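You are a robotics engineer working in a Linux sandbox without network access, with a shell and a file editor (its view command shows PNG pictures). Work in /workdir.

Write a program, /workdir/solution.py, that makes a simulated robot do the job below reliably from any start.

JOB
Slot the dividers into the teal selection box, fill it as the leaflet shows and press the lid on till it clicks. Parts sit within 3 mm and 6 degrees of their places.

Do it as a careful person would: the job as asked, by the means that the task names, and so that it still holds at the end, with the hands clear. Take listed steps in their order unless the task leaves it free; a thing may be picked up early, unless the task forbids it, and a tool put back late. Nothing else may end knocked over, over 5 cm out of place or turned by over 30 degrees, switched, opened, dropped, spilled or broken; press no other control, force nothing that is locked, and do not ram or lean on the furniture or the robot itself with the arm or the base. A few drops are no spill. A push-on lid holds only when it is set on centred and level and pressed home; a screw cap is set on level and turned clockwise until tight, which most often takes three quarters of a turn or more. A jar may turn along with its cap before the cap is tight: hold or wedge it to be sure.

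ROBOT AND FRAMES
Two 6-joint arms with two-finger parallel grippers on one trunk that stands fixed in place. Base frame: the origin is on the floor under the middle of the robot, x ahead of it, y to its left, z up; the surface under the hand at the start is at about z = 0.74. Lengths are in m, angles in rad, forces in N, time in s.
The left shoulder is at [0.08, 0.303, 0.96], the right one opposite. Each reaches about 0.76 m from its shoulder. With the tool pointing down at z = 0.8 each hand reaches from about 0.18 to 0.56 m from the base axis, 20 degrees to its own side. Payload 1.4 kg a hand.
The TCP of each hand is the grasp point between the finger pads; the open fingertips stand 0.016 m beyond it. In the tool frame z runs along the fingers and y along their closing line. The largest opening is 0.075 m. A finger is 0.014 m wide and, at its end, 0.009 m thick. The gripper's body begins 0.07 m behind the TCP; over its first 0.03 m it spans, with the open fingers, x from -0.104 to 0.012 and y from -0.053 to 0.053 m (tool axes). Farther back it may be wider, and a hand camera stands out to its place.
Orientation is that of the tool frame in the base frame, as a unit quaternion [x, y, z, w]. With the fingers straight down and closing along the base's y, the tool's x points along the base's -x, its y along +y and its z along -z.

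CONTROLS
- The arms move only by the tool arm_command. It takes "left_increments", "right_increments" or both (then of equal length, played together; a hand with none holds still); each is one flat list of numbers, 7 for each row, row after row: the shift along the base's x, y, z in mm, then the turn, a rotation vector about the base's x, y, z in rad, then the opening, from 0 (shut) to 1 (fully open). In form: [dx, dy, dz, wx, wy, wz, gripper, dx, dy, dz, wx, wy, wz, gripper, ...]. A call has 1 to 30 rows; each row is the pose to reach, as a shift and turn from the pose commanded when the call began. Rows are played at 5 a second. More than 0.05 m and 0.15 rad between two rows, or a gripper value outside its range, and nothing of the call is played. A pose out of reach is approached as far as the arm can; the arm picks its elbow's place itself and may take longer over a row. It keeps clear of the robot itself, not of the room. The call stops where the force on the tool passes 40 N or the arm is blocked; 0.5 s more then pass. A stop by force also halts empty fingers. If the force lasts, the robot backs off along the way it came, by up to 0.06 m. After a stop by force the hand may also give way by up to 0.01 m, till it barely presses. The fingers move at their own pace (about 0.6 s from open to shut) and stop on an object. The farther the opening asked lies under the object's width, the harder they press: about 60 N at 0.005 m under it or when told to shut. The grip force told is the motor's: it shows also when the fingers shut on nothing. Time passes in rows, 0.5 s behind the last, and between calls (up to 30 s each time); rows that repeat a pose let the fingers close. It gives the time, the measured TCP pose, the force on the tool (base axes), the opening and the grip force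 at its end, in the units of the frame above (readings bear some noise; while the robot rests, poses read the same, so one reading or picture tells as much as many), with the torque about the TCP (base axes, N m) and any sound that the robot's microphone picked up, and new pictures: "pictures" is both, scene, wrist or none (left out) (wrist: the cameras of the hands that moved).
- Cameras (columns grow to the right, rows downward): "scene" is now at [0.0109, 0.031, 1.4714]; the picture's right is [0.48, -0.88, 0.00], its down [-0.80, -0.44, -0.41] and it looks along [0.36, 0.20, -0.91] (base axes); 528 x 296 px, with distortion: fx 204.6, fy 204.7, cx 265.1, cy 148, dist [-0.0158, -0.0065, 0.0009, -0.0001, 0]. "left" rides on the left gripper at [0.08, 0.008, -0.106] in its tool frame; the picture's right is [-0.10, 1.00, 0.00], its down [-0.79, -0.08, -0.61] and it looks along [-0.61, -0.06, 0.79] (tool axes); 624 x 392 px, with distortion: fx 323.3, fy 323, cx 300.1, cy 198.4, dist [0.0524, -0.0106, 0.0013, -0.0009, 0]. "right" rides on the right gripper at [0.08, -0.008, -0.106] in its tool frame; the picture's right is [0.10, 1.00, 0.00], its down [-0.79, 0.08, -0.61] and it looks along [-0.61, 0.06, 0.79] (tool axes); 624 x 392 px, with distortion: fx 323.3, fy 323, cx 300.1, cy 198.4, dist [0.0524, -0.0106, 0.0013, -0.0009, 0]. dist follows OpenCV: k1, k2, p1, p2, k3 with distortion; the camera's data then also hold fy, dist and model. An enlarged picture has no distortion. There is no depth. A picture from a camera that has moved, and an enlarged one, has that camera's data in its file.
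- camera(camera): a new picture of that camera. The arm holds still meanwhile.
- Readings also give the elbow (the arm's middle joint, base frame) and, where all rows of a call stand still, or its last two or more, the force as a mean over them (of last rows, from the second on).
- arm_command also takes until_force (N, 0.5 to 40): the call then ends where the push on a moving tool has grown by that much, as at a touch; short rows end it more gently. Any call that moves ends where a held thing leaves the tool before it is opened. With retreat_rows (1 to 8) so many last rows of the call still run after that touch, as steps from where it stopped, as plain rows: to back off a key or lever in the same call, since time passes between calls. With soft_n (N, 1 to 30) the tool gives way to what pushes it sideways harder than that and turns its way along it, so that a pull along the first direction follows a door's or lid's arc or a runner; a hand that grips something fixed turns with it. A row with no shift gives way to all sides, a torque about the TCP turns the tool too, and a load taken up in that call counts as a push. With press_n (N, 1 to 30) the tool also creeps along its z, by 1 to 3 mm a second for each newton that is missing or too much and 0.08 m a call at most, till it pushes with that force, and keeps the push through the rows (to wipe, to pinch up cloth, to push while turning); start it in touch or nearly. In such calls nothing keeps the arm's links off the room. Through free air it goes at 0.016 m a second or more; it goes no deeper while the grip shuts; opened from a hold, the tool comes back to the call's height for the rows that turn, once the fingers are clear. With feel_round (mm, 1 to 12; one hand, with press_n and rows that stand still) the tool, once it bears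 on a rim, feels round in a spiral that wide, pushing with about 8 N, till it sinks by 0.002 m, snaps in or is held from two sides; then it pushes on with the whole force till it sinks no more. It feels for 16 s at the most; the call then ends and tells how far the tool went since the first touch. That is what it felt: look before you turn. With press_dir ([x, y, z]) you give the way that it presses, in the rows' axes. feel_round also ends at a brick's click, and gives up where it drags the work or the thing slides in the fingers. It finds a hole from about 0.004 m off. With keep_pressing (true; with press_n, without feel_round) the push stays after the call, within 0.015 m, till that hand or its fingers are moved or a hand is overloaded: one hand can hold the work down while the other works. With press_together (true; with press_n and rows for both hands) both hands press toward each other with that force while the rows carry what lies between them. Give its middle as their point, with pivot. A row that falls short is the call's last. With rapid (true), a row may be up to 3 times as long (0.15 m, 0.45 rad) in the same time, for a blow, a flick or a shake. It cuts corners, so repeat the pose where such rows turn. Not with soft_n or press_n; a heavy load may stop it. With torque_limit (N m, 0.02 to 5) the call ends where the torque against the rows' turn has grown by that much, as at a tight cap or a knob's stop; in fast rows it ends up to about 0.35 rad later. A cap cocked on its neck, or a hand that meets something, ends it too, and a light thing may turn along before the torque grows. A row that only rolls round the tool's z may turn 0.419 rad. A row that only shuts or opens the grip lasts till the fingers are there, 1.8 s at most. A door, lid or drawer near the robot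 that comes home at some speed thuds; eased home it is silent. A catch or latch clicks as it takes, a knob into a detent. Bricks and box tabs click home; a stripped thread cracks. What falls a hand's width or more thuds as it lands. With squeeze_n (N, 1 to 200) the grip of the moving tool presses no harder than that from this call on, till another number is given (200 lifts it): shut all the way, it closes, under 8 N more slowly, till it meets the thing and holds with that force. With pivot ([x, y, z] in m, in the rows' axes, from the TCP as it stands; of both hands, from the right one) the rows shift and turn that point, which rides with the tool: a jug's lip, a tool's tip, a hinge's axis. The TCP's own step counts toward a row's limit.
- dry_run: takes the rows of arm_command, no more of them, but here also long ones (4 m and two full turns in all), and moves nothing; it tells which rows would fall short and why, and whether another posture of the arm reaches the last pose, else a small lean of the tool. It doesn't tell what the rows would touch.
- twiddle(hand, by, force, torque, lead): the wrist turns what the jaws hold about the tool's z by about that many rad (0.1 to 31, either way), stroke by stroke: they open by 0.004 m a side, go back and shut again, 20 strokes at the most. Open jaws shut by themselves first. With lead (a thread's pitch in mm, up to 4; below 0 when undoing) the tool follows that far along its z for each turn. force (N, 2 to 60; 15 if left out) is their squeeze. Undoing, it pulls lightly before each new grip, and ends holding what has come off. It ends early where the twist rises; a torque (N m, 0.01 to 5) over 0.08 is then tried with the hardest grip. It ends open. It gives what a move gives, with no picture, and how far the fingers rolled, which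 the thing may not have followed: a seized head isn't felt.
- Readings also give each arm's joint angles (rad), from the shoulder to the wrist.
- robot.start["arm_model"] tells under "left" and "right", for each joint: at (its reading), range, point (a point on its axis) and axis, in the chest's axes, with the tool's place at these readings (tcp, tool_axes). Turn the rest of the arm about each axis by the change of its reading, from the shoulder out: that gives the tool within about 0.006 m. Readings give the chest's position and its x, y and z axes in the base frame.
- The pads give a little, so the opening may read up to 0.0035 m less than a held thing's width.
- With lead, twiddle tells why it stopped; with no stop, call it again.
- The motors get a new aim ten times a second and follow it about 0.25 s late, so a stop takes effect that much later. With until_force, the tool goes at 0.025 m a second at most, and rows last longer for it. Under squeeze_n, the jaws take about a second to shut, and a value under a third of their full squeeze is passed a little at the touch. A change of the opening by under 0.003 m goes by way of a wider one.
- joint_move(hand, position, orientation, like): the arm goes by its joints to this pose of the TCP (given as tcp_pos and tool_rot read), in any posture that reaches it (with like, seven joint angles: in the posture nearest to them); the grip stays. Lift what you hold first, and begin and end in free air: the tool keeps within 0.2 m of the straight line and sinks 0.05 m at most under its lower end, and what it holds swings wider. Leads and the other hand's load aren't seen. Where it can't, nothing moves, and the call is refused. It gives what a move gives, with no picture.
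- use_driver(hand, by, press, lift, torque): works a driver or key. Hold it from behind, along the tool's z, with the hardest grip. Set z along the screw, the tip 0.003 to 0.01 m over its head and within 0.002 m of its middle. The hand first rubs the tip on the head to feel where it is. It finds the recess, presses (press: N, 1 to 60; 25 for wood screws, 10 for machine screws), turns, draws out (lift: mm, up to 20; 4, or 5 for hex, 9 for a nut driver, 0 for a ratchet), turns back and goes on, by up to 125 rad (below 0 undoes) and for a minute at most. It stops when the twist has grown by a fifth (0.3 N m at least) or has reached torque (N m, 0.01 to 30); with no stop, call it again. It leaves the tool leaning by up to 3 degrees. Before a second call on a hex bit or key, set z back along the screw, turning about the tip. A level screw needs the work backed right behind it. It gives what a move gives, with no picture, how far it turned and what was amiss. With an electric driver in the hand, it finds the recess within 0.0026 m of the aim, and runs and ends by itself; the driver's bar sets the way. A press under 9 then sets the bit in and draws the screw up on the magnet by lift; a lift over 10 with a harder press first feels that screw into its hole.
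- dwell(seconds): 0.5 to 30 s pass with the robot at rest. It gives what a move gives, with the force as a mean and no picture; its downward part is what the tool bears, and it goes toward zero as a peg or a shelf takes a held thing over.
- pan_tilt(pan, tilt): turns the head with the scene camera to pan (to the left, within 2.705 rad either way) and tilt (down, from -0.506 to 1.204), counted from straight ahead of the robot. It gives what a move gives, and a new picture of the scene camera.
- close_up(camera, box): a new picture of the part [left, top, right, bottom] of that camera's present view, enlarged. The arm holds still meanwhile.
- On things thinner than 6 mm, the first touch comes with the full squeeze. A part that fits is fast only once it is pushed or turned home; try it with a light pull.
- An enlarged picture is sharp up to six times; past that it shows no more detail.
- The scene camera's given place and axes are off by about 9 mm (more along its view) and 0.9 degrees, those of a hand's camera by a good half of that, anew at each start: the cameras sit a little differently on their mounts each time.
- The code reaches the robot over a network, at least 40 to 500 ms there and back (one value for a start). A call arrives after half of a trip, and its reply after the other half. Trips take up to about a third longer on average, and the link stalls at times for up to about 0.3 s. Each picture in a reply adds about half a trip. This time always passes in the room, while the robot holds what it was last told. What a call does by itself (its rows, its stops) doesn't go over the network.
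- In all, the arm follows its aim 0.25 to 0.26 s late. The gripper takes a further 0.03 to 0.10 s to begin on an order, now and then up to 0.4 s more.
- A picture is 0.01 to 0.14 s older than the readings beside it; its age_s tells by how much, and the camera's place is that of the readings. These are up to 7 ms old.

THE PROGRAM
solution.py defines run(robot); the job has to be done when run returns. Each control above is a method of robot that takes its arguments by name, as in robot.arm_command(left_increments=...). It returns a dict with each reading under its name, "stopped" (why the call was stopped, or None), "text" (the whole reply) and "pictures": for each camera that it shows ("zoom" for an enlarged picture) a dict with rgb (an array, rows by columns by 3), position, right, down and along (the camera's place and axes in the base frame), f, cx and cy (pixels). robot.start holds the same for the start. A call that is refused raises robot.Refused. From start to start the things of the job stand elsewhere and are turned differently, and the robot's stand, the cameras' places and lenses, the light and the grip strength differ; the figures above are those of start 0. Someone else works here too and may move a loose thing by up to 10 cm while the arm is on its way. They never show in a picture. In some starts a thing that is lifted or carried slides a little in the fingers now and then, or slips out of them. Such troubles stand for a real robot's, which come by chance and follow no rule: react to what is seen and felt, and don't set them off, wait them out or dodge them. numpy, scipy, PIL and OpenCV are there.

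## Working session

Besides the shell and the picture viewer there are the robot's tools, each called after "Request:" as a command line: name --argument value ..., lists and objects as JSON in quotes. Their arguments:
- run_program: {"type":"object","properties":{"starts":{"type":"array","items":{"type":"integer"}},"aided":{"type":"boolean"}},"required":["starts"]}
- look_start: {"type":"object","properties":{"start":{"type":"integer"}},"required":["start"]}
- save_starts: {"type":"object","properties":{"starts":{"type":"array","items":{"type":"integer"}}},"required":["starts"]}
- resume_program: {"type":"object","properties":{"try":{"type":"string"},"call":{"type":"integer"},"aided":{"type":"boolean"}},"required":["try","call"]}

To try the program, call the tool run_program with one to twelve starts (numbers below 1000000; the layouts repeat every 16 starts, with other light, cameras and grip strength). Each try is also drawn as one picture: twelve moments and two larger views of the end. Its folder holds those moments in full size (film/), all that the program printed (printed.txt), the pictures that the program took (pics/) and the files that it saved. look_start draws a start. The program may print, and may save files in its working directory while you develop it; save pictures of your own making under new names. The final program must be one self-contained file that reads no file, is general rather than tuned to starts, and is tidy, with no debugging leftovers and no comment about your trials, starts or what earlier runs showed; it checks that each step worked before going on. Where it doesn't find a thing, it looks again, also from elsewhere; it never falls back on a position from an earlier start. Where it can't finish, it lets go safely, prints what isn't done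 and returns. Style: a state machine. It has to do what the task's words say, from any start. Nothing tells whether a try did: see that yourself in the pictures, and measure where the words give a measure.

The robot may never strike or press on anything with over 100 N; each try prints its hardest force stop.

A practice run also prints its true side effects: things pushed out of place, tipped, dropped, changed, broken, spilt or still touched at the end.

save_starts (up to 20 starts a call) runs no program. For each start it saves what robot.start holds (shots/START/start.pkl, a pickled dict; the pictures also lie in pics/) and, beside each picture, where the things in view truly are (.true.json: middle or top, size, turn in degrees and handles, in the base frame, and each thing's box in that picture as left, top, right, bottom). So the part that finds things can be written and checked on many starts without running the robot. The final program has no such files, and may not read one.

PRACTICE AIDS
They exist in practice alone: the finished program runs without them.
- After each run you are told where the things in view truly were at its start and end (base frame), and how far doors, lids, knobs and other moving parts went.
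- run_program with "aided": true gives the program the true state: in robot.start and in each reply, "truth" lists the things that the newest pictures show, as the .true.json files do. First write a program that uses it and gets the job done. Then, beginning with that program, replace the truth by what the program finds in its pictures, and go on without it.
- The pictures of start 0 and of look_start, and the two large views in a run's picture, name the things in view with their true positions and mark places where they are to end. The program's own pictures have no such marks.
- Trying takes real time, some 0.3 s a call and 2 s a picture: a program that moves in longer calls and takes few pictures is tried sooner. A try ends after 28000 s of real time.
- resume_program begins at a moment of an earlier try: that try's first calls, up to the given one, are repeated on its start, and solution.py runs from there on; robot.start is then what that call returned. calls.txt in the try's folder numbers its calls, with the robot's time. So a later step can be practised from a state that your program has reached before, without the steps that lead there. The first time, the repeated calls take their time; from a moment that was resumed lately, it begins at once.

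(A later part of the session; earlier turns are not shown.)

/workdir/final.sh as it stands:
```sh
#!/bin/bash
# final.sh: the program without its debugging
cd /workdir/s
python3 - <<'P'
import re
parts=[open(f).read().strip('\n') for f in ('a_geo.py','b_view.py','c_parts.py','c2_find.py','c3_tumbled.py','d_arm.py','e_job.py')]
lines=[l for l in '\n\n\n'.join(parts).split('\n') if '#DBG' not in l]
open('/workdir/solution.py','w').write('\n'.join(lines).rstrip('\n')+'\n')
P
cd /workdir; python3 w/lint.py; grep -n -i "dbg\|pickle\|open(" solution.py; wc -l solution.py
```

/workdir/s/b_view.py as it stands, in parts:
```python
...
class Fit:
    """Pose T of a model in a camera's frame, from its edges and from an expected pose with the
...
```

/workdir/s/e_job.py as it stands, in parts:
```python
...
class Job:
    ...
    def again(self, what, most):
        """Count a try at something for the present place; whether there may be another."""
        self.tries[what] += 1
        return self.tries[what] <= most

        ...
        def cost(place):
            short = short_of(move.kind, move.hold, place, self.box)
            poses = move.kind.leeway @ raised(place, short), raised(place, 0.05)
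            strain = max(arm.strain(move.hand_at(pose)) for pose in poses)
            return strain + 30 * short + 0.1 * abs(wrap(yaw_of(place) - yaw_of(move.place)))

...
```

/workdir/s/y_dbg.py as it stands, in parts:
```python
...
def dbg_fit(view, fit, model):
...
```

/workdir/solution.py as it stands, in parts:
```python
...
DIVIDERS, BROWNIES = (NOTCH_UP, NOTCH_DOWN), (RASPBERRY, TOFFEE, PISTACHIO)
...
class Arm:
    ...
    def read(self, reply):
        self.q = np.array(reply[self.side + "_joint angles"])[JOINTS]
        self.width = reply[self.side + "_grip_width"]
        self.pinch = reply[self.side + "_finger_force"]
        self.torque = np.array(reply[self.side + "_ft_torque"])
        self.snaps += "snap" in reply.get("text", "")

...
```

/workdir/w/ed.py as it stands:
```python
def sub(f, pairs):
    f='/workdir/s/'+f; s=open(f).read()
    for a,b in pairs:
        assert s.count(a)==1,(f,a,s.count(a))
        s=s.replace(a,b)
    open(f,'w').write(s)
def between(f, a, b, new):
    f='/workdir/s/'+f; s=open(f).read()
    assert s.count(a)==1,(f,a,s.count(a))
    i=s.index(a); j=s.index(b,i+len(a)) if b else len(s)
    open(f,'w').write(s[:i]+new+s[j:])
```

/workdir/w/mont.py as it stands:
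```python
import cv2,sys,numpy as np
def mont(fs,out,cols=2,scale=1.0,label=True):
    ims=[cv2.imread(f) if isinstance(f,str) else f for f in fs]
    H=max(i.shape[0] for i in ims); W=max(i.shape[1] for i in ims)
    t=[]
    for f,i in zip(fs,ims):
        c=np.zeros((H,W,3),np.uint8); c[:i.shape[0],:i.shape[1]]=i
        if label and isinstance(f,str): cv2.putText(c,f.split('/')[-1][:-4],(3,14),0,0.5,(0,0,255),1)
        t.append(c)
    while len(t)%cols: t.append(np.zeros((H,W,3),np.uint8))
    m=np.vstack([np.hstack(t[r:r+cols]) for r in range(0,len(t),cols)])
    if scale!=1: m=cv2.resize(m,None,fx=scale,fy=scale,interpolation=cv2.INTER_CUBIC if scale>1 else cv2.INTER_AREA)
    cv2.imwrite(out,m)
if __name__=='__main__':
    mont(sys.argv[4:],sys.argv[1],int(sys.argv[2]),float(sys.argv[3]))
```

```bash
cd /workdir && sed -n 1620,1900p solution.py
```

```text
        for y, yaw in ((0.38, 0.2), (0.14, 0.0), (0.2, -0.9), (-0.2, 0.9), (-0.14, 0.0), (-0.38, -0.2)):
            arm, T = self.arms[y < 0], hand_down([0.27, y, 0.93], yaw)
            if arm.reaches(T):
                self.engage(arm)
                arm.go(T, opening=FULL_OPENING)
                self.take_stock([arm.look()], *WORK_AREA, [self.goal.kind])
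                if any(part.kind is self.goal.kind for part in self.loose):
                    break
        return self.choose

    # -- states: fetching a part

    def choose(self):
        goal = self.goal
        due = {place for place in self.placed if place.kind not in DIVIDERS} - self.audited
        if due and (goal is None or goal.kind is LID):
            return self.audit
        if goal is None:
            return self.finish
        if not self.again("choose", 3 * MOST_TRIES):
            return self.give_up
        if self.vacant and self.unaccounted and self.again("count", 1):
            return self.survey
        parts = [part for part in self.loose if part.kind is goal.kind]
        arms = self.arms if goal.kind in BROWNIES else self.arms[::-1]
        self.move = plan_draw(arms, self.loose, self.box, MOST_DRAW - self.drawn)
        if self.move is None and parts:
            self.move = plan_move(arms, parts, self.loose, self.box @ goal.pose, self.box)
        if self.move is None:
            searches = (self.survey, self.seek_fallen, self.survey, self.sweep, self.seek_fallen, self.sweep)
            return searches[self.tries["search"] - 1] if self.again("search", len(searches)) else self.give_up
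        self.move.goal = goal
        return self.scout

    def choose_righting(self):
        """Plan to bring the fallen brownie to a place on the tray that another has left."""
        part = self.loose[-1]
        free = [spot for spot in self.vacant if all(other.distance(frame(spot)) > 52 * MM for other in self.known(BROWNIES))]
        spots = sorted(free, key=lambda spot: part.distance(frame(spot)))[:3] or [np.r_[part.pose[:2, 3], TABLE + 3 * MM]]
        self.move = plan_righting(self.arms, part, spots, blocks_of(self.box, self.known()), self.tries)
        if self.move is None:
            return self.choose
        self.loose[-1] = self.move.part
        return self.scout

    def scout(self):
        """Look at the part and its neighbours from a little way off."""
        move, arm = self.move, self.move.arm
        self.engage(arm)
        if move.righting:
            arm.go(raised(move.hand_at(move.over_pick()), 0.02), opening=move.kind.wide)
            return self.take_aim
        arm.go(move.hand_at(move.over_pick()) @ frame(-Z * 0.06), opening=move.kind.wide)
        middle = move.pick[:2, 3]
        self.take_stock([arm.look()], middle - 0.13, middle + 0.13, [move.kind])
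        for part in self.loose:
            pick = part.kind.nearest(part.pose, move.pick)
            change = to_twist(inverse(move.pick) @ pick)
            if part.kind is move.kind and np.linalg.norm(change[:3]) < 15 * MM and np.linalg.norm(change[3:]) < 0.15:
                move.part, move.pick = part, pick
                return self.take_aim
        return self.choose

    def take_aim(self):
        move, arm, kind = self.move, self.move.arm, self.move.kind
        for _ in range(3):
            arm.line(move.hand_at(move.over_pick()), 0.007)
            view = arm.look()
            flat = [(axis, steps_to(8 * MM, MM)) for axis in np.argsort(np.abs(move.pick[2, :3]))[:2]]
            guesses = [search(view, inverse(view.pose) @ move.pick, move.looks, *flat)] + [None] * move.righting
            pose = arm.measure(view, move.pick, move.looks, kind.play, 0.4 if move.righting else 0.55, guesses, (5, 3, 2))
            if pose is None:
                self.loose.remove(move.part)
                return self.back_off
            move.pick = move.part.pose = pose
            miss = np.kron(np.eye(2), pose[:3, :3]) @ to_twist(inverse(move.over_pick()) @ move.held)
            if np.abs(miss[:2]).max() < 5 * MM and abs(miss[5]) < 0.04:
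                break
        return self.grasp

    def grasp(self):
        move, arm, kind = self.move, self.move.arm, self.move.kind
        for _ in range(3):
            arm.line(move.hand_at(move.pick), 0.004)
            if abs((move.held - move.pick)[2, 3]) < 2 * MM:
                break
        arm.trim(move.hand_at(move.pick), 0.9 * MM)
        view = arm.look()
        doubt = spread([0.8 * MM] * 2, 0.6 * MM, [0.004] * 2, 0.01)
        fit = best_fit(view, move.looks, inverse(view.pose) @ move.pick, doubt, reaches=(6, 3, 2))
        if fit.share < 0.35 and not move.righting:
            return self.back_off
        # The fingers centre the part between them, and square it unless its knob is round.
        off = to_twist(inverse(move.held) @ view.pose @ fit.T) * [1, 0, 1, kind is LID, 1, kind is LID]
        arm.clasp(kind.grip)
        move.hold = move.hold @ from_twist(off)
        if not move.gripped or arm.width > kind.grip.most + 1.5 * MM:
            return self.back_off
        if move.draw:
            return self.draw_rack
        if kind in BROWNIES:
            self.learn_warp(arm.look())
            self.vacant.append(move.pick[:3, 3] - Z * BROWNIE_HEIGHT)
        self.loose.remove(move.part)
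        self.holding = True
        if move.righting:
            return self.turn_over
        arm.line(raised(arm.pose, BOX_TOP + kind.headroom + kind.size[2] - move.held[2, 3]), 0.007, 0.3, hold=0)
        return self.show_divider if kind in DIVIDERS else self.carry

    def back_off(self):
        self.tries[self.move.kind] += 1
        self.release(self.move.kind.wide)
        return self.survey if self.move.righting else self.choose

    def turn_over(self):
        self.set_down(self.move.place)
        return self.survey

    def draw_rack(self):
        """Draw the rack out by the gripped divider."""
        move, arm = self.move, self.move.arm
        before, extra = arm.pose, 0.0
        for _ in range(4):
            arm.line(frame(X * (move.draw + extra)) @ before, 0.003, 0)
            drawn = (arm.pose - before)[0, 3]
            if drawn > move.draw - 2 * MM:
                break
            extra = min(extra + 0.8 * (move.draw - drawn), 15 * MM)
        self.drawn += max(drawn, 2 * MM)
        for part in self.loose:
            if part.kind in DIVIDERS:
                part.pose = frame(X * drawn) @ part.pose
        self.release()
        return self.choose

    # -- states: putting it in place

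    def seek_held(self, view, reach, tilt):
        """Search for a brownie or the lid in the fingers, as far as it may have slid and turned."""
        move = self.move
        T = inverse(move.arm.mount) @ move.hold @ move.warp
        near = steps_to(reach, 1.5 * MM)
        guess = search(view, T, move.held_looks(), (0, near), (2, near), (4, steps_to(tilt, 0.04)))
        doubt = KNOB_IN_FINGERS if move.kind is LID else BROWNIE_IN_FINGERS
        fits = [best_fit(view, move.held_looks(), start, doubt, reaches=(5, 3, 2, 2)) for start in (T, guess)]
        fit = max(fits, key=lambda fit: fit.count + 3 * (fit is fits[0]))
        return fit

    def learn_warp(self, view):
        """Note how far the fit of a freshly squeezed brownie is from where it truly is."""
        fit = self.seek_held(view, 3 * MM, 0.04)
        self.move.warp = inverse(self.move.hold) @ self.move.arm.mount @ fit.T
        self.move.match = fit.share

    def held_still(self, view, **options):
        """Whether a brownie lies in the fingers as it did."""
        move = self.move
        expected = inverse(move.arm.mount) @ move.hold @ move.warp
        fit = best_fit(view, move.held_looks(**options), expected, spread([0.15 * MM] * 3, [0.004] * 3), reaches=(2,))
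        return fit.share > (0.4 if options else max(0.45, 0.75 * move.match))

    def sight_held(self, view):
        """Measure how the part lies in the fingers. Returns whether it is there."""
        move, arm, kind = self.move, self.move.arm, self.move.kind
        if not move.gripped:
            return False
        if kind in BROWNIES and self.held_still(view):
            return True
        if kind not in DIVIDERS:
            fit = self.seek_held(view, 12 * MM, 0.6 if kind in BROWNIES else 0.32)
            move.match = fit.share
        else:
            fit = best_fit(view, move.held_looks(), inverse(arm.mount) @ move.hold, DIVIDER_IN_FINGERS)
        seen = fit.share > (0.68 if kind is LID else 0.4)
        if seen:
            move.hold = arm.mount @ fit.T @ inverse(move.warp)
        return seen or kind in DIVIDERS

    def sight_side_on(self):
        """Measure from the head how a divider lies along the fingers."""
        move = self.move
        view = self.head_on_box()
        doubt = spread(10 * MM, 0.4 * MM, 2 * MM, 0.01, 0.1, 0.004)
        expected = inverse(view.pose) @ move.held
        guess = search(view, expected, move.kind.model(),
                       (0, steps_to(30 * MM, 1.5 * MM)), (2, steps_to(9 * MM, 1.5 * MM)), (4, steps_to(0.5, 0.02)))
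        fit = best_fit(view, move.kind.model(), expected, doubt, [guess], (4, 2.5, 2))
        seen = fit.share > 0.6 and fit.doubt[0, 0] < MM ** 2
        if seen:
            move.hold = move.hold @ from_twist(fit.shift * [1, 0, 1, 0, 1, 0])
        return seen

    @property
    def place(self):
        return self.move.kind.nearest(self.box @ self.move.goal.pose, self.move.place)

    @property
    def over_place(self):
        """The part's pose with its foot just above the rim."""
        kind = self.move.kind
        return raised(self.place, BOX_TOP + (12 if kind is LID else 8) * MM + kind.size[2] - self.place[2, 3])

    def miss(self, pose):
        """The held part's twist away from a pose, and how far that puts its ends off sideways."""
        twist = to_twist(inverse(pose) @ self.move.held)
        return twist, np.linalg.norm(twist[:2]) + abs(twist[5]) * self.move.kind.size[0] / 2

    def sight_both(self):
        move, arm = self.move, self.move.arm
        view = arm.look()
        held = self.sight_held(view)
        return self.sight_box(arm, view, move, move.kind is LID) and held

    def show_divider(self):
        """Hold the divider across the head's line of sight, and measure how it lies along the fingers."""
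        move, arm = self.move, self.move.arm
        across = self.box @ level([SLOT, 0, 16 * MM + DIVIDER[2]], np.pi / 2)
        shown = min((across @ T for T in move.kind.turns),
                    key=lambda T: arm.strain(move.hand_at(T)) + abs(wrap(yaw_of(T) - yaw_of(move.place))))
        arm.go(move.hand_at(raised(shown, move.kind.headroom - 16 * MM)), 0.02)
        arm.line(move.hand_at(shown), 0.005)
        self.sight_both()
        if not self.sight_side_on():
            return self.recover
        return self.level_divider if move.askew and self.again("level", 3) else self.carry

    def level_divider(self):
        """Press a divider that hangs askew on the rim, across a corner, so that it turns back in the eased fingers."""
        move, arm = self.move, self.move.arm
        upright = move.kind.hand_on(move.pitch)
        middle = to_twist(upright @ move.hold)[0]
        grips = [self.box @ level(0, yaw) @ frame([0, 58 * MM, DIVIDER[2]]) @ T @ frame(-X * middle) @ upright
                 for yaw in np.pi / 4 * np.array([1, 3, 5, 7]) for T in move.kind.turns]
        grip = min(grips, key=lambda T: arm.strain(T) + 0.1 * np.linalg.norm(to_twist(inverse(T) @ arm.pose)[3:]))
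        arm.rise(0.03)
        arm.go(raised(grip, 0.045), 0.02)
        arm.line(raised(grip, 0.02), 0.005)
        arm.line(raised(grip, -4 * MM), 0.002, 0, hold=3, squeeze_n=10)
        arm.clasp(move.kind.grip)
        move.hold = inverse(upright) @ frame(X * middle)
        arm.rise(0.025, 0.006)
        return self.show_divider

    def carry(self):
        """Bring the part over its place, turned as suits the way that it lies in the fingers."""
        move, arm = self.move, self.move.arm
        if move.kind not in DIVIDERS:
            if not self.sight_held(arm.look()):
                return self.recover
            if move.kind in BROWNIES and move.askew:
                return self.put_back

        def cost(place):
            short = short_of(move.kind, move.hold, place, self.box)
            poses = move.kind.leeway @ raised(place, short), raised(place, 0.05)
            strain = max(arm.strain(move.hand_at(pose)) for pose in poses)
            return strain + 30 * short + 0.1 * abs(wrap(yaw_of(place) - yaw_of(move.place)))

        best = min((self.place @ T for T in move.kind.turns), key=cost)
        if cost(best) < np.inf:
            move.place = best
        else:
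            if move.kind not in DIVIDERS:
                return self.put_back
            if self.again("level", 3):
                return self.level_divider
        if move.kind is LID:
            return self.show_lid
        arm.go(move.hand_at(raised(self.over_place, 12 * MM)), 0.02)
        return self.align

    def show_lid(self):
        """High over the box, measure how the lid lies in the fingers. Lines behind its clear rim
        can mislead, so a turn is checked from another height."""
        move, arm = self.move, self.move.arm
        arm.go(move.hand_at(raised(self.over_place, LID.headroom + self.tries["show"] % 3 * 12 * MM)), 0.02)
        self.tries["show"] += 1
        view = arm.look()
        if not self.sight_held(view):
            return self.recover
```

```bash
cd /workdir && sed -n 1900,2170p solution.py
```

```text
            return self.recover
        before, squared = move.held, square_lid(view, move.held)
        if squared is not None:
            move.hold = inverse(arm.pose) @ squared
        turned = abs(yaw_of(inverse(before) @ move.held)) > 0.03
        return self.show_lid if turned and self.tries["show"] % 5 else self.align

    def align(self):
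        move, arm = self.move, self.move.arm
        arm.line(move.hand_at(self.over_place))
        for attempt in range(6):
            if not self.sight_both():
                return self.recover
            twist, off = self.miss(self.over_place)
            tilt = np.abs(twist[3:5]).max()
            if off > 8 * MM or tilt > 0.1:
                return self.recover
            if off < ((2.0 if move.kind in BROWNIES else 1.0) + 0.2 * attempt) * MM and tilt < 0.025:
                break
            if off > 3 * MM or tilt > 0.015:
                arm.line(move.hand_at(self.over_place))
            arm.trim(move.hand_at(self.over_place))
        if move.kind is LID:
            return self.press_lid
        return self.lower_brownie if move.kind in BROWNIES else self.dip_divider

    def lower_brownie(self):
        move, arm = self.move, self.move.arm
        short = short_of(move.kind, move.hold, self.place, self.box)
        arm.line(move.hand_at(raised(self.place, short + MM)))
        for attempt in range(5):
            view = arm.look()
            self.sight_box(arm, view, move)
            target = raised(self.place, short)
            twist, off = self.miss(target)
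            still = self.held_still(view, boxed=True)
            if off > 5 * MM or not (still or self.tries["recover"] > 1):
                return self.recover
            level_enough = twist[2] < 3 * MM and np.abs(twist[3:5]).max() < 0.03
            if level_enough and off < (0.8 + 0.1 * attempt) * MM:
                break
            if not level_enough:
                arm.line(move.hand_at(raised(target, MM)))
            arm.trim(move.hand_at(target))
        return self.let_go

    def dip_divider(self):
        """Lower the divider's foot inside the rim. Where an end lands on the rim, rise and shift away from it."""
        move, arm = self.move, self.move.arm
        dipped = raised(self.over_place, -18 * MM)
        arm.line(move.hand_at(dipped), 0.002, 0, hold=2)
        twist, _ = self.miss(dipped)
        torque = arm.torque @ dipped[:3, 1] - 0.07
        if twist[2] < 4 * MM:
            return self.thread_divider if abs(torque) < 0.35 else self.recover
        if not self.again("dip", 5 * (1 + self.tries["recover"])):
            return self.recover
        move.hold = move.hold @ frame(-X * 2.5 * MM * np.sign(torque))
        arm.line(move.hand_at(raised(self.over_place, 6 * MM)))
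        return self.align

    def thread_divider(self):
        """Bring the divider's ends over their slots, leaving it along its length where the walls have put it."""
        move, arm = self.move, self.move.arm
        for _ in range(3):
            self.sight_box(arm, arm.look(), move)
            target = self.place @ frame(X * self.miss(self.place)[0][0])
            if self.miss(target)[1] < 0.9 * MM:
                break
            arm.trim(move.hand_at(target))
        return self.lower_divider

    def lower_divider(self):
        move, arm = self.move, self.move.arm
        arm.line(move.hand_at(raised(self.place, -3 * MM)), 0.003, 0, hold=2)
        self.sight_box(arm, arm.look(), move)
        twist, _ = self.miss(self.place)
        return self.let_go if twist[2] < (12 if self.tries["recover"] else 4) * MM else self.recover

    def press_lid(self):
        """Press the lid home, unless it has landed on the rim. The push builds slowly, and only the snap tells that it holds."""
        move, arm = self.move, self.move.arm
        snaps = arm.snaps
        arm.line(move.hand_at(raised(self.place, 9 * MM)), 0.003, 0.3)
        seen = self.sight_both()
        arm.trim(move.hand_at(self.place))
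        if seen and self.miss(self.place)[1] < 2.5 * MM:
            with suppress(Halted):
                arm.line(move.hand_at(raised(self.place, 2 * MM)), 0.003, 0)
                for _ in range(4):
                    arm.grip(0, 12, press_n=30, press_dir=[0, 0, -1])
                    if arm.snaps > snaps or self.miss(self.place)[0][2] > 3 * MM:
                        break
            arm.aim = None
        return self.let_go if arm.snaps > snaps else self.recover

    def let_go(self):
        self.release()
        return self.inspect

    # -- states: checking and mending

    def sight_placed(self, view, move, least):
        """The pose of a part that should sit at its place in the box, or None."""
        kind, place = move.kind, move.kind.nearest(self.box @ move.goal.pose, move.place)
        model = kind.model(boxed=True) if kind in BROWNIES else kind.model()
        expected = inverse(view.pose) @ place
        guesses = [expected]
        if kind in BROWNIES:
            near = steps_to(6 * MM, MM)
            guesses.append(search(view, expected, model, (0, near), (1, near), (5, steps_to(0.28, 0.07))))
        doubt = spread([4 * MM] * 2, 0.3 * MM, [0.003] * 2, 0.1 if kind in BROWNIES else 0.01)
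        fit = best_fit(view, model, expected, doubt, guesses, (5, 3, 2, 2))
        return view.pose @ fit.T if fit.share > (least if kind in BROWNIES else 0.35) else None

    def inspect(self):
        """See that the part sits in its place, from the hand or else from the head."""
        move, arm, kind = self.move, self.move.arm, self.move.kind
        arm.grip(FULL_OPENING, 3)
        view = arm.look()
        self.placed[move.goal] = move
        self.sight_box(arm, view, lidded=kind is LID)
        seen = self.sight_placed(view, move, 0.6 if self.tries["examine"] else 0.72)
        if seen is None and kind not in BROWNIES:
            self.park()
            view = self.head_on_box()
            seen = self.sight_placed(view, move, 0.5)
        if seen is not None and move.off_by_head is not None:
            seen = frame((move.off_by_head - (seen - self.place)[:3, 3]) * HEAD_WEIGHTS) @ seen
        move.off_by_head = None
        if kind is LID:
            missing = seen is None or not sits_well(seen, self.place, 4 * MM)
        else:
            missing = seen is None and self.shows_teal(view, move.goal)
        if missing:
            self.unplace(move.goal)
            return self.survey
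        if seen is None and kind in BROWNIES and self.again("examine", 1):
            return self.examine
        within = ((1.3 if move.goal in self.audited else 1.8) + 0.15 * self.tries["nudge"]) * MM
        if kind in BROWNIES and seen is not None and not sits_well(seen, self.place, within) and self.again("nudge", 4):
            move.pick = seen
            return self.nudge
        self.tries.clear()
        return self.choose

    def unplace(self, place):
        del self.placed[place]
        self.audited.discard(place)

    def examine(self):
        """See from two sides whether a brownie that looks odd sits upright on the floor of its cell."""
        move = self.move
        part = self.sight_tumbled(TUMBLED[move.kind], raised(self.place, 8 * MM), move.goal)
        if part is None or part.pose[2, 2] > 0.96 and np.linalg.norm((part.pose - self.place)[:3, 3]) < 9 * MM:
            return self.revisit
        self.unplace(move.goal)
        self.loose.append(part)
        return self.choose_righting

    def shows_teal(self, view, place):
        """Whether a view is mostly teal where the top of a part belongs."""
        reach = 0.4 * place.kind.size[0]
        tints = view.tints_at(apply(self.box @ place.pose, np.linspace(-reach, reach, 21)[:, None] * X))
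        return len(tints) > 0 and np.median(tints[:, 0]) < -0.12

    def nudge(self):
        """Slide a brownie to the middle of its cell with the fingertips on its top. The hand goes
        farther by the give of the fingers and the cake, which is learnt from what the last nudge left."""
        move, arm, kind = self.move, self.move.arm, self.move.kind
        move.hold = inverse(kind.hand_on(move.pitch, 4 * MM))
        if self.busy is not arm:
            return self.revisit
        way = (self.place - move.pick)[:3, 3] * [1, 1, 0]
        move.give, move.nudged = np.clip(move.give + 0.6 * way @ move.nudged, MM, 6 * MM), unit(way)
        arm.grip(14 * MM, 3)
        for height in (26 * MM, 12 * MM):
            arm.line(move.hand_at(raised(move.pick, height)), 0.004)
        arm.trim(move.hand_at(move.pick), 1.5 * MM)
        arm.line(move.hand_at(move.pick), 0.002, 0)
        target = frame(move.nudged * move.give) @ self.place @ inverse(move.pick) @ arm.pose
        arm.trim(target)
        arm.rise(0.05)
        return self.inspect

    def audit(self):
        """With the hands away, see from the head that the brownies, or the lid, still sit in their places."""
        self.park()
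        view = self.head_on_box()
        for place, move in self.placed.items():
            if place.kind not in DIVIDERS and place not in self.audited:
                self.audited.add(place)
                self.move, seen = move, self.sight_placed(view, move, 0.5)
                if seen is None:
                    return self.revisit
                if not sits_well(seen, self.place, 2.1 * MM):
                    move.off_by_head = (seen - self.place)[:3, 3]
                    return self.revisit
        return self.choose

    def revisit(self):
        """Bring the hand back over a placed part for a close look."""
        move = self.move
        self.engage(move.arm)
        move.arm.go(raised(self.place @ move.kind.hand_on(move.pitch), 0.06), opening=FULL_OPENING)
        return self.inspect

    # -- states: setbacks and the end

    def recover(self):
        """After a stop or a doubt: rise clear, and go on with the part if it is still held."""
        move, arm = self.move, self.busy
        if arm is None or not self.again("recover", MOST_TRIES):
            return self.give_up
        at_place = self.holding and not move.righting and self.miss(self.place)[1] < 10 * MM
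        self.holding = self.holding and move.gripped
        if not self.holding:
            arm.grip(max(arm.opening, arm.width + 8 * MM))
        arm.rise(0.855 - arm.pose[2, 3], 0.006)
        self.holding = self.holding and move.gripped
        if not self.holding:
            return self.revisit if at_place and move.kind is not LID else self.fresh_start
        if move.kind in DIVIDERS:
            return self.show_divider
        if move.righting:
            return self.turn_over
        return self.carry if self.tries["recover"] % 3 else self.put_back

    def set_down(self, pose):
        move, arm = self.move, self.move.arm
        T = move.hand_at(pose)
        if not arm.reaches(T):
            T = pose @ move.kind.hand_on(move.pitch)
        arm.rise(0.85 - arm.pose[2, 3], 0.006)
        arm.go(raised(T, 0.06), 0.02)
        arm.line(T, 0.004, 0)
        self.release(move.kind.wide)

    def put_back(self):
        """Set the held part down where it was taken from, to take it afresh."""
        self.set_down(self.move.pick)
        return self.survey

    def give_up(self):
        with suppress(Halted, self.robot.Refused):
            if self.holding:
                self.set_down(self.move.pick)
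        with suppress(Halted, self.robot.Refused):
            if self.busy is not None:
                self.busy.grip(max(self.busy.opening, self.busy.width + 8 * MM))
            self.park()
        missing = Counter(place.kind.name for place in LEAFLET if place not in self.placed)
        print("Not done:", ", ".join(f"{count} x {name}" for name, count in missing.items()) or "the last check")
        return None

    def finish(self):
        self.park()
        print("The box is filled and its lid is on.")
        return None


def run(robot):
    job = Job(robot)
    job.run(job.find_box)
```

```bash
cd /workdir && cat w/ev.sh; ls runs/070_start343 | head -20; ls runs/070_start343/film | head -30; grep -n -B1 -A2 "return fit$" s/*.py; tail -40 runs/070_start341/calls.txt | tr '\n' ';'
```

```text
#!/bin/bash
for d in runs/$1_*; do echo ${d#runs/} $(grep -E "BACK OFF|RECOVER|PUT BACK|NOT THERE|REVISIT|nudge \[|no plan|HALTED|NO REACH|scout: gone|box first|Traceback" $d/dbg.txt | awk '{printf "%s@%s ", $2,$1}') "| lidbox" $(awk '/== 13/{p=1} p' $d/dbg.txt | grep " box [lr]" | sed 's/.*share \([0-9.]*\) n \([0-9]*\).*/\1/' ); done
calls.txt
film
film.png
pics
printed.txt
solution.py
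00_0s.png
01_34s.png
02_66s.png
03_108s.png
04_139s.png
05_197s.png
06_248s.png
07_342s.png
08_429s.png
09_589s.png
10_691s.png
11_776s.png
s/b_view.py-188-    dbg_fit(view, fit, model)  #DBG
s/b_view.py:189:    return fit
s/b_view.py-190-
s/b_view.py-191-
--
s/e_job.py-580-        dbg("seek held", to_twist(inverse(T) @ fit.T) * 1000, "share %.2f n %d w %.1f" % (fit.share, fit.count, move.arm.width * 1000))  #DBG
s/e_job.py:581:        return fit
s/e_job.py-582-
s/e_job.py-583-    def learn_warp(self, view):
437 630.2 s arm_command;438 633.4 s arm_command;439 633.4 s close_up;440 633.5 s close_up;441 633.6 s close_up;442 633.7 s close_up;443 633.8 s close_up;444 633.9 s close_up;445 634.0 s close_up;446 634.1 s close_up;447 639.2 s arm_command;448 639.3 s camera;449 642.3 s arm_command;450 642.4 s camera;451 644.9 s arm_command;452 646.1 s arm_command;453 646.1 s camera;454 647.6 s arm_command;455 648.8 s arm_command;456 652.0 s arm_command;457 652.0 s camera;458 656.8 s arm_command;459 656.8 s camera;460 660.5 s arm_command;461 660.6 s camera;462 661.9 s arm_command;463 661.9 s camera;464 663.8 s arm_command;465 663.9 s camera;466 665.6 s arm_command;467 668.6 s arm_command;468 669.4 s joint_move;469 670.8 s arm_command;470 672.8 s arm_command;471 673.5 s joint_move;472 674.7 s arm_command;473 674.8 s camera;474 676.1 s arm_command;475 681.4 s arm_command;476 681.5 s close_up;
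```

```bash
cd /workdir && ls runs/070_start341/pics | grep -v json | tail -28 | tr '\n' ' '; echo; sed -n 415,446p runs/070_start341/calls.txt | tr '\n' ';'; python3 - <<'P'
import sys,glob,os
sys.path.insert(0,'w')
from mont import mont
fs=sorted(glob.glob('runs/070_start341/pics/*.png'), key=lambda f:(int(os.path.basename(f).split('_')[0]),f))
fs=[f for f in fs if 'zoom' not in f][-12:]
mont(fs,'w/m1.png',4,0.6)
P
```

```text
445_left.png 449_left.png 452_left.png 457_left.png 460_zoom.png 462_right.png 464_right.png 467_right.png 469_right.png 475_right.png 484_zoom.png 485_zoom.png 486_zoom.png 487_zoom.png 488_zoom.png 489_zoom.png 490_zoom.png 491_zoom.png 493_right.png 496_right.png 499_right.png 503_right.png 505_right.png 507_right.png 509_right.png 511_right.png 519_right.png 523_zoom.png 
415 599.2 s arm_command;416 599.3 s close_up;417 604.5 s arm_command;418 604.6 s camera;419 606.8 s arm_command;420 606.9 s camera;421 608.7 s arm_command;422 608.8 s camera;423 611.8 s arm_command;424 611.9 s camera;425 614.4 s arm_command;426 615.6 s arm_command;427 616.7 s arm_command;428 617.9 s arm_command;429 619.1 s arm_command;430 619.1 s camera;431 621.2 s arm_command;432 622.4 s arm_command;433 625.4 s arm_command;434 626.2 s joint_move;435 627.6 s arm_command;436 629.0 s arm_command;437 630.2 s arm_command;438 633.4 s arm_command;439 633.4 s close_up;440 633.5 s close_up;441 633.6 s close_up;442 633.7 s close_up;443 633.8 s close_up;444 633.9 s close_up;445 634.0 s close_up;446 634.1 s close_up;
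```

View /workdir/w/m1.png

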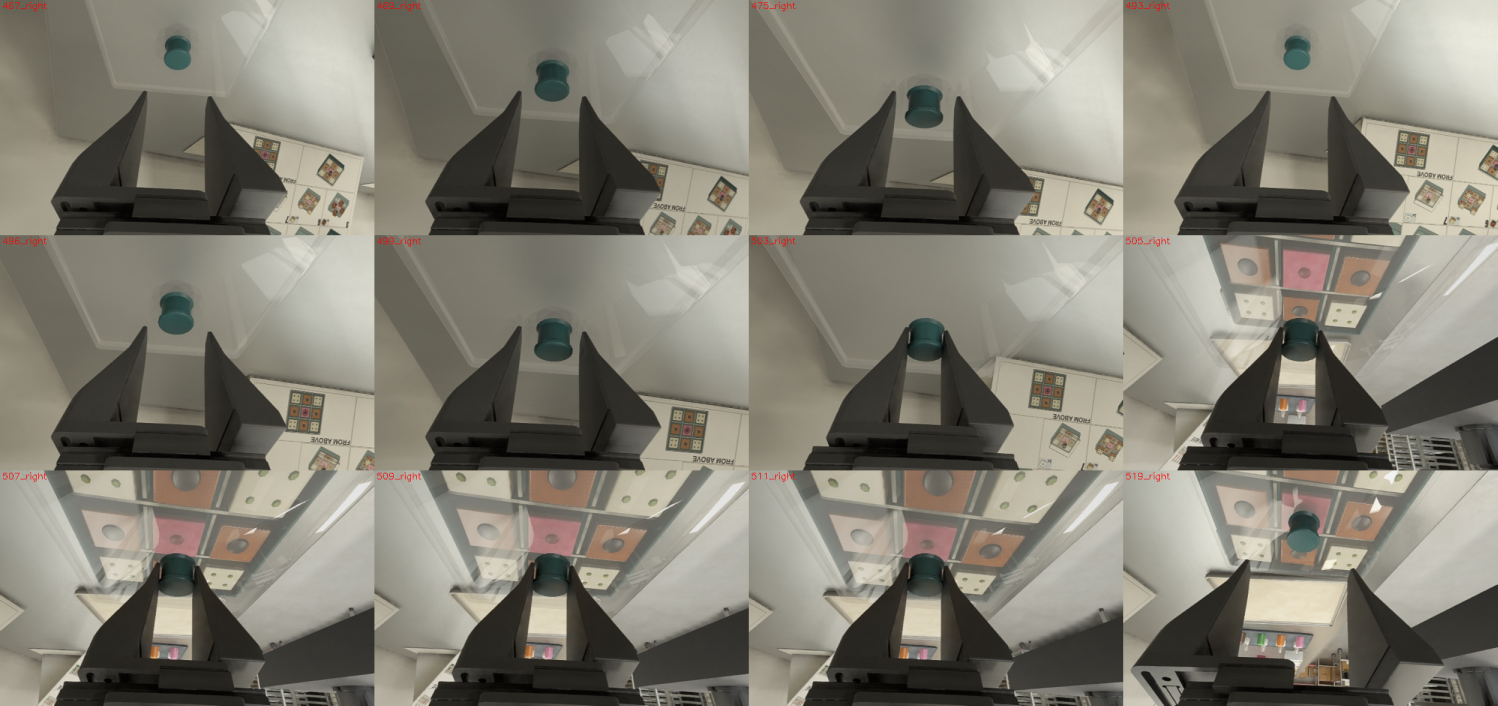

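```bash
cd /workdir && sed -n 184,190p s/b_view.py && sed -n 572,582p s/e_job.py && grep -n -A10 "if cost(best) < np.inf" s/e_job.py
```

```text
def best_fit(view, model, expected, doubt, guesses=(None,), reaches=REACHES):
    """The fit, from one of several first guesses, that the most edge points agree with."""
    fit = max((Fit(view, model, expected, doubt, guess, reaches) for guess in guesses), key=lambda fit: fit.count)
    dbg_fit(view, fit, model)  #DBG
    return fit

        """Search for a brownie or the lid in the fingers, as far as it may have slid and turned."""
        move = self.move
        T = inverse(move.arm.mount) @ move.hold @ move.warp
        near = steps_to(reach, 1.5 * MM)
        guess = search(view, T, move.held_looks(), (0, near), (2, near), (4, steps_to(tilt, 0.04)))
        doubt = KNOB_IN_FINGERS if move.kind is LID else BROWNIE_IN_FINGERS
        fits = [best_fit(view, move.held_looks(), start, doubt, reaches=(5, 3, 2, 2)) for start in (T, guess)]
        fit = max(fits, key=lambda fit: fit.count + 3 * (fit is fits[0]))
        dbg("seek held", to_twist(inverse(T) @ fit.T) * 1000, "share %.2f n %d w %.1f" % (fit.share, fit.count, move.arm.width * 1000))  #DBG
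        return fit

699:        if cost(best) < np.inf:
700-            move.place = best
701-        else:
702-            dbg("NO REACH")  #DBG
703-            if move.kind not in DIVIDERS:
704-                return self.put_back
705-            if self.again("level", 3):
706-                return self.level_divider
707-        if move.kind is LID:
708-            return self.show_lid
709-        arm.go(move.hand_at(raised(self.over_place, 12 * MM)), 0.02)
```

```bash
cd /workdir && python3 - <<'P'
import sys
sys.path.insert(0,'w')
from ed import sub
sub('s/b_view.py',[('''    fit = max((Fit(view, model, expected, doubt, guess, reaches) for guess in guesses), key=lambda fit: fit.count)
    dbg_fit(view, fit, model)  #DBG
    return fit
''','''    fit = max((Fit(view, model, expected, doubt, guess, reaches) for guess in guesses), key=lambda fit: fit.count)  #DBG
    dbg_fit(view, fit, model)  #DBG
    return fit  #DBG
    return max((Fit(view, model, expected, doubt, guess, reaches) for guess in guesses), key=lambda fit: fit.count)
''')])
sub('s/e_job.py',[('''        fit = max(fits, key=lambda fit: fit.count + 3 * (fit is fits[0]))
''','''        fit = max(fits, key=lambda fit: fit.count + 3 * (fit is fits[0]))  #DBG
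'''),('''move.arm.width * 1000))  #DBG
        return fit
''','''move.arm.width * 1000))  #DBG
        return max(fits, key=lambda fit: fit.count + 3 * (fit is fits[0]))
'''),('''        if cost(best) < np.inf:
            move.place = best
        else:
            dbg("NO REACH")  #DBG
            if move.kind not in DIVIDERS:
                return self.put_back
            if self.again("level", 3):
                return self.level_divider
''','''        if cost(best) == np.inf: dbg("NO REACH")  #DBG
        if cost(best) < np.inf:
            move.place = best
        elif move.kind not in DIVIDERS:
            return self.put_back
        elif self.again("level", 3):
            return self.level_divider
''')])
P
./final.sh && diff final_070.py solution.py; python3 -c "import ast;ast.parse(open('solution.py').read())"
```

```text
undefined set()
attrs {'kind.dot_radius', 'self.__dict__', 'self.STEP', 'self.dots', 'self.foods', 'self.dot_radius', 'kind.foods', 'kind.leeway', 'self.layers', 'kind.dots', 'plan.STEP', 'kind.layers'}
unused {'_'}
2163 solution.py
Traceback (most recent call last):
  File "<stdin>", line 4, in <module>
  File "/workdir/w/ed.py", line 2, in sub
    f='/workdir/s/'+f; s=open(f).read()
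                         ~~~~^^^
FileNotFoundError: [Errno 2] No such file or directory: '/workdir/s/s/b_view.py'
```

```bash
cd /workdir && python3 - <<'P'
import sys
sys.path.insert(0,'w')
from ed import sub
sub('b_view.py',[('''    fit = max((Fit(view, model, expected, doubt, guess, reaches) for guess in guesses), key=lambda fit: fit.count)
    dbg_fit(view, fit, model)  #DBG
    return fit
''','''    fit = max((Fit(view, model, expected, doubt, guess, reaches) for guess in guesses), key=lambda fit: fit.count)  #DBG
    dbg_fit(view, fit, model)  #DBG
    return fit  #DBG
    return max((Fit(view, model, expected, doubt, guess, reaches) for guess in guesses), key=lambda fit: fit.count)
''')])
sub('e_job.py',[('''        fit = max(fits, key=lambda fit: fit.count + 3 * (fit is fits[0]))
''','''        fit = max(fits, key=lambda fit: fit.count + 3 * (fit is fits[0]))  #DBG
'''),('''move.arm.width * 1000))  #DBG
        return fit
''','''move.arm.width * 1000))  #DBG
        return max(fits, key=lambda fit: fit.count + 3 * (fit is fits[0]))
'''),('''        if cost(best) < np.inf:
            move.place = best
        else:
            dbg("NO REACH")  #DBG
            if move.kind not in DIVIDERS:
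                return self.put_back
            if self.again("level", 3):
                return self.level_divider
''','''        if cost(best) == np.inf: dbg("NO REACH")  #DBG
        if cost(best) < np.inf:
            move.place = best
        elif move.kind not in DIVIDERS:
            return self.put_back
        elif self.again("level", 3):
            return self.level_divider
''')])
P
./final.sh; diff final_070.py solution.py; python3 -c "import ast;ast.parse(open('solution.py').read())"
```

```text
undefined set()
attrs {'self.layers', 'self.dot_radius', 'self.foods', 'kind.layers', 'self.__dict__', 'kind.foods', 'kind.dots', 'self.dots', 'kind.dot_radius', 'plan.STEP', 'self.STEP', 'kind.leeway'}
unused {'_'}
2160 solution.py
281,282c281
<     fit = max((Fit(view, model, expected, doubt, guess, reaches) for guess in guesses), key=lambda fit: fit.count)
<     return fit
---
>     return max((Fit(view, model, expected, doubt, guess, reaches) for guess in guesses), key=lambda fit: fit.count)
1766,1767c1765
<         fit = max(fits, key=lambda fit: fit.count + 3 * (fit is fits[0]))
<         return fit
---
>         return max(fits, key=lambda fit: fit.count + 3 * (fit is fits[0]))
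1882,1886c1880,1883
<         else:
<             if move.kind not in DIVIDERS:
<                 return self.put_back
<             if self.again("level", 3):
<                 return self.level_divider
---
>         elif move.kind not in DIVIDERS:
>             return self.put_back
>         elif self.again("level", 3):
>             return self.level_divider
```

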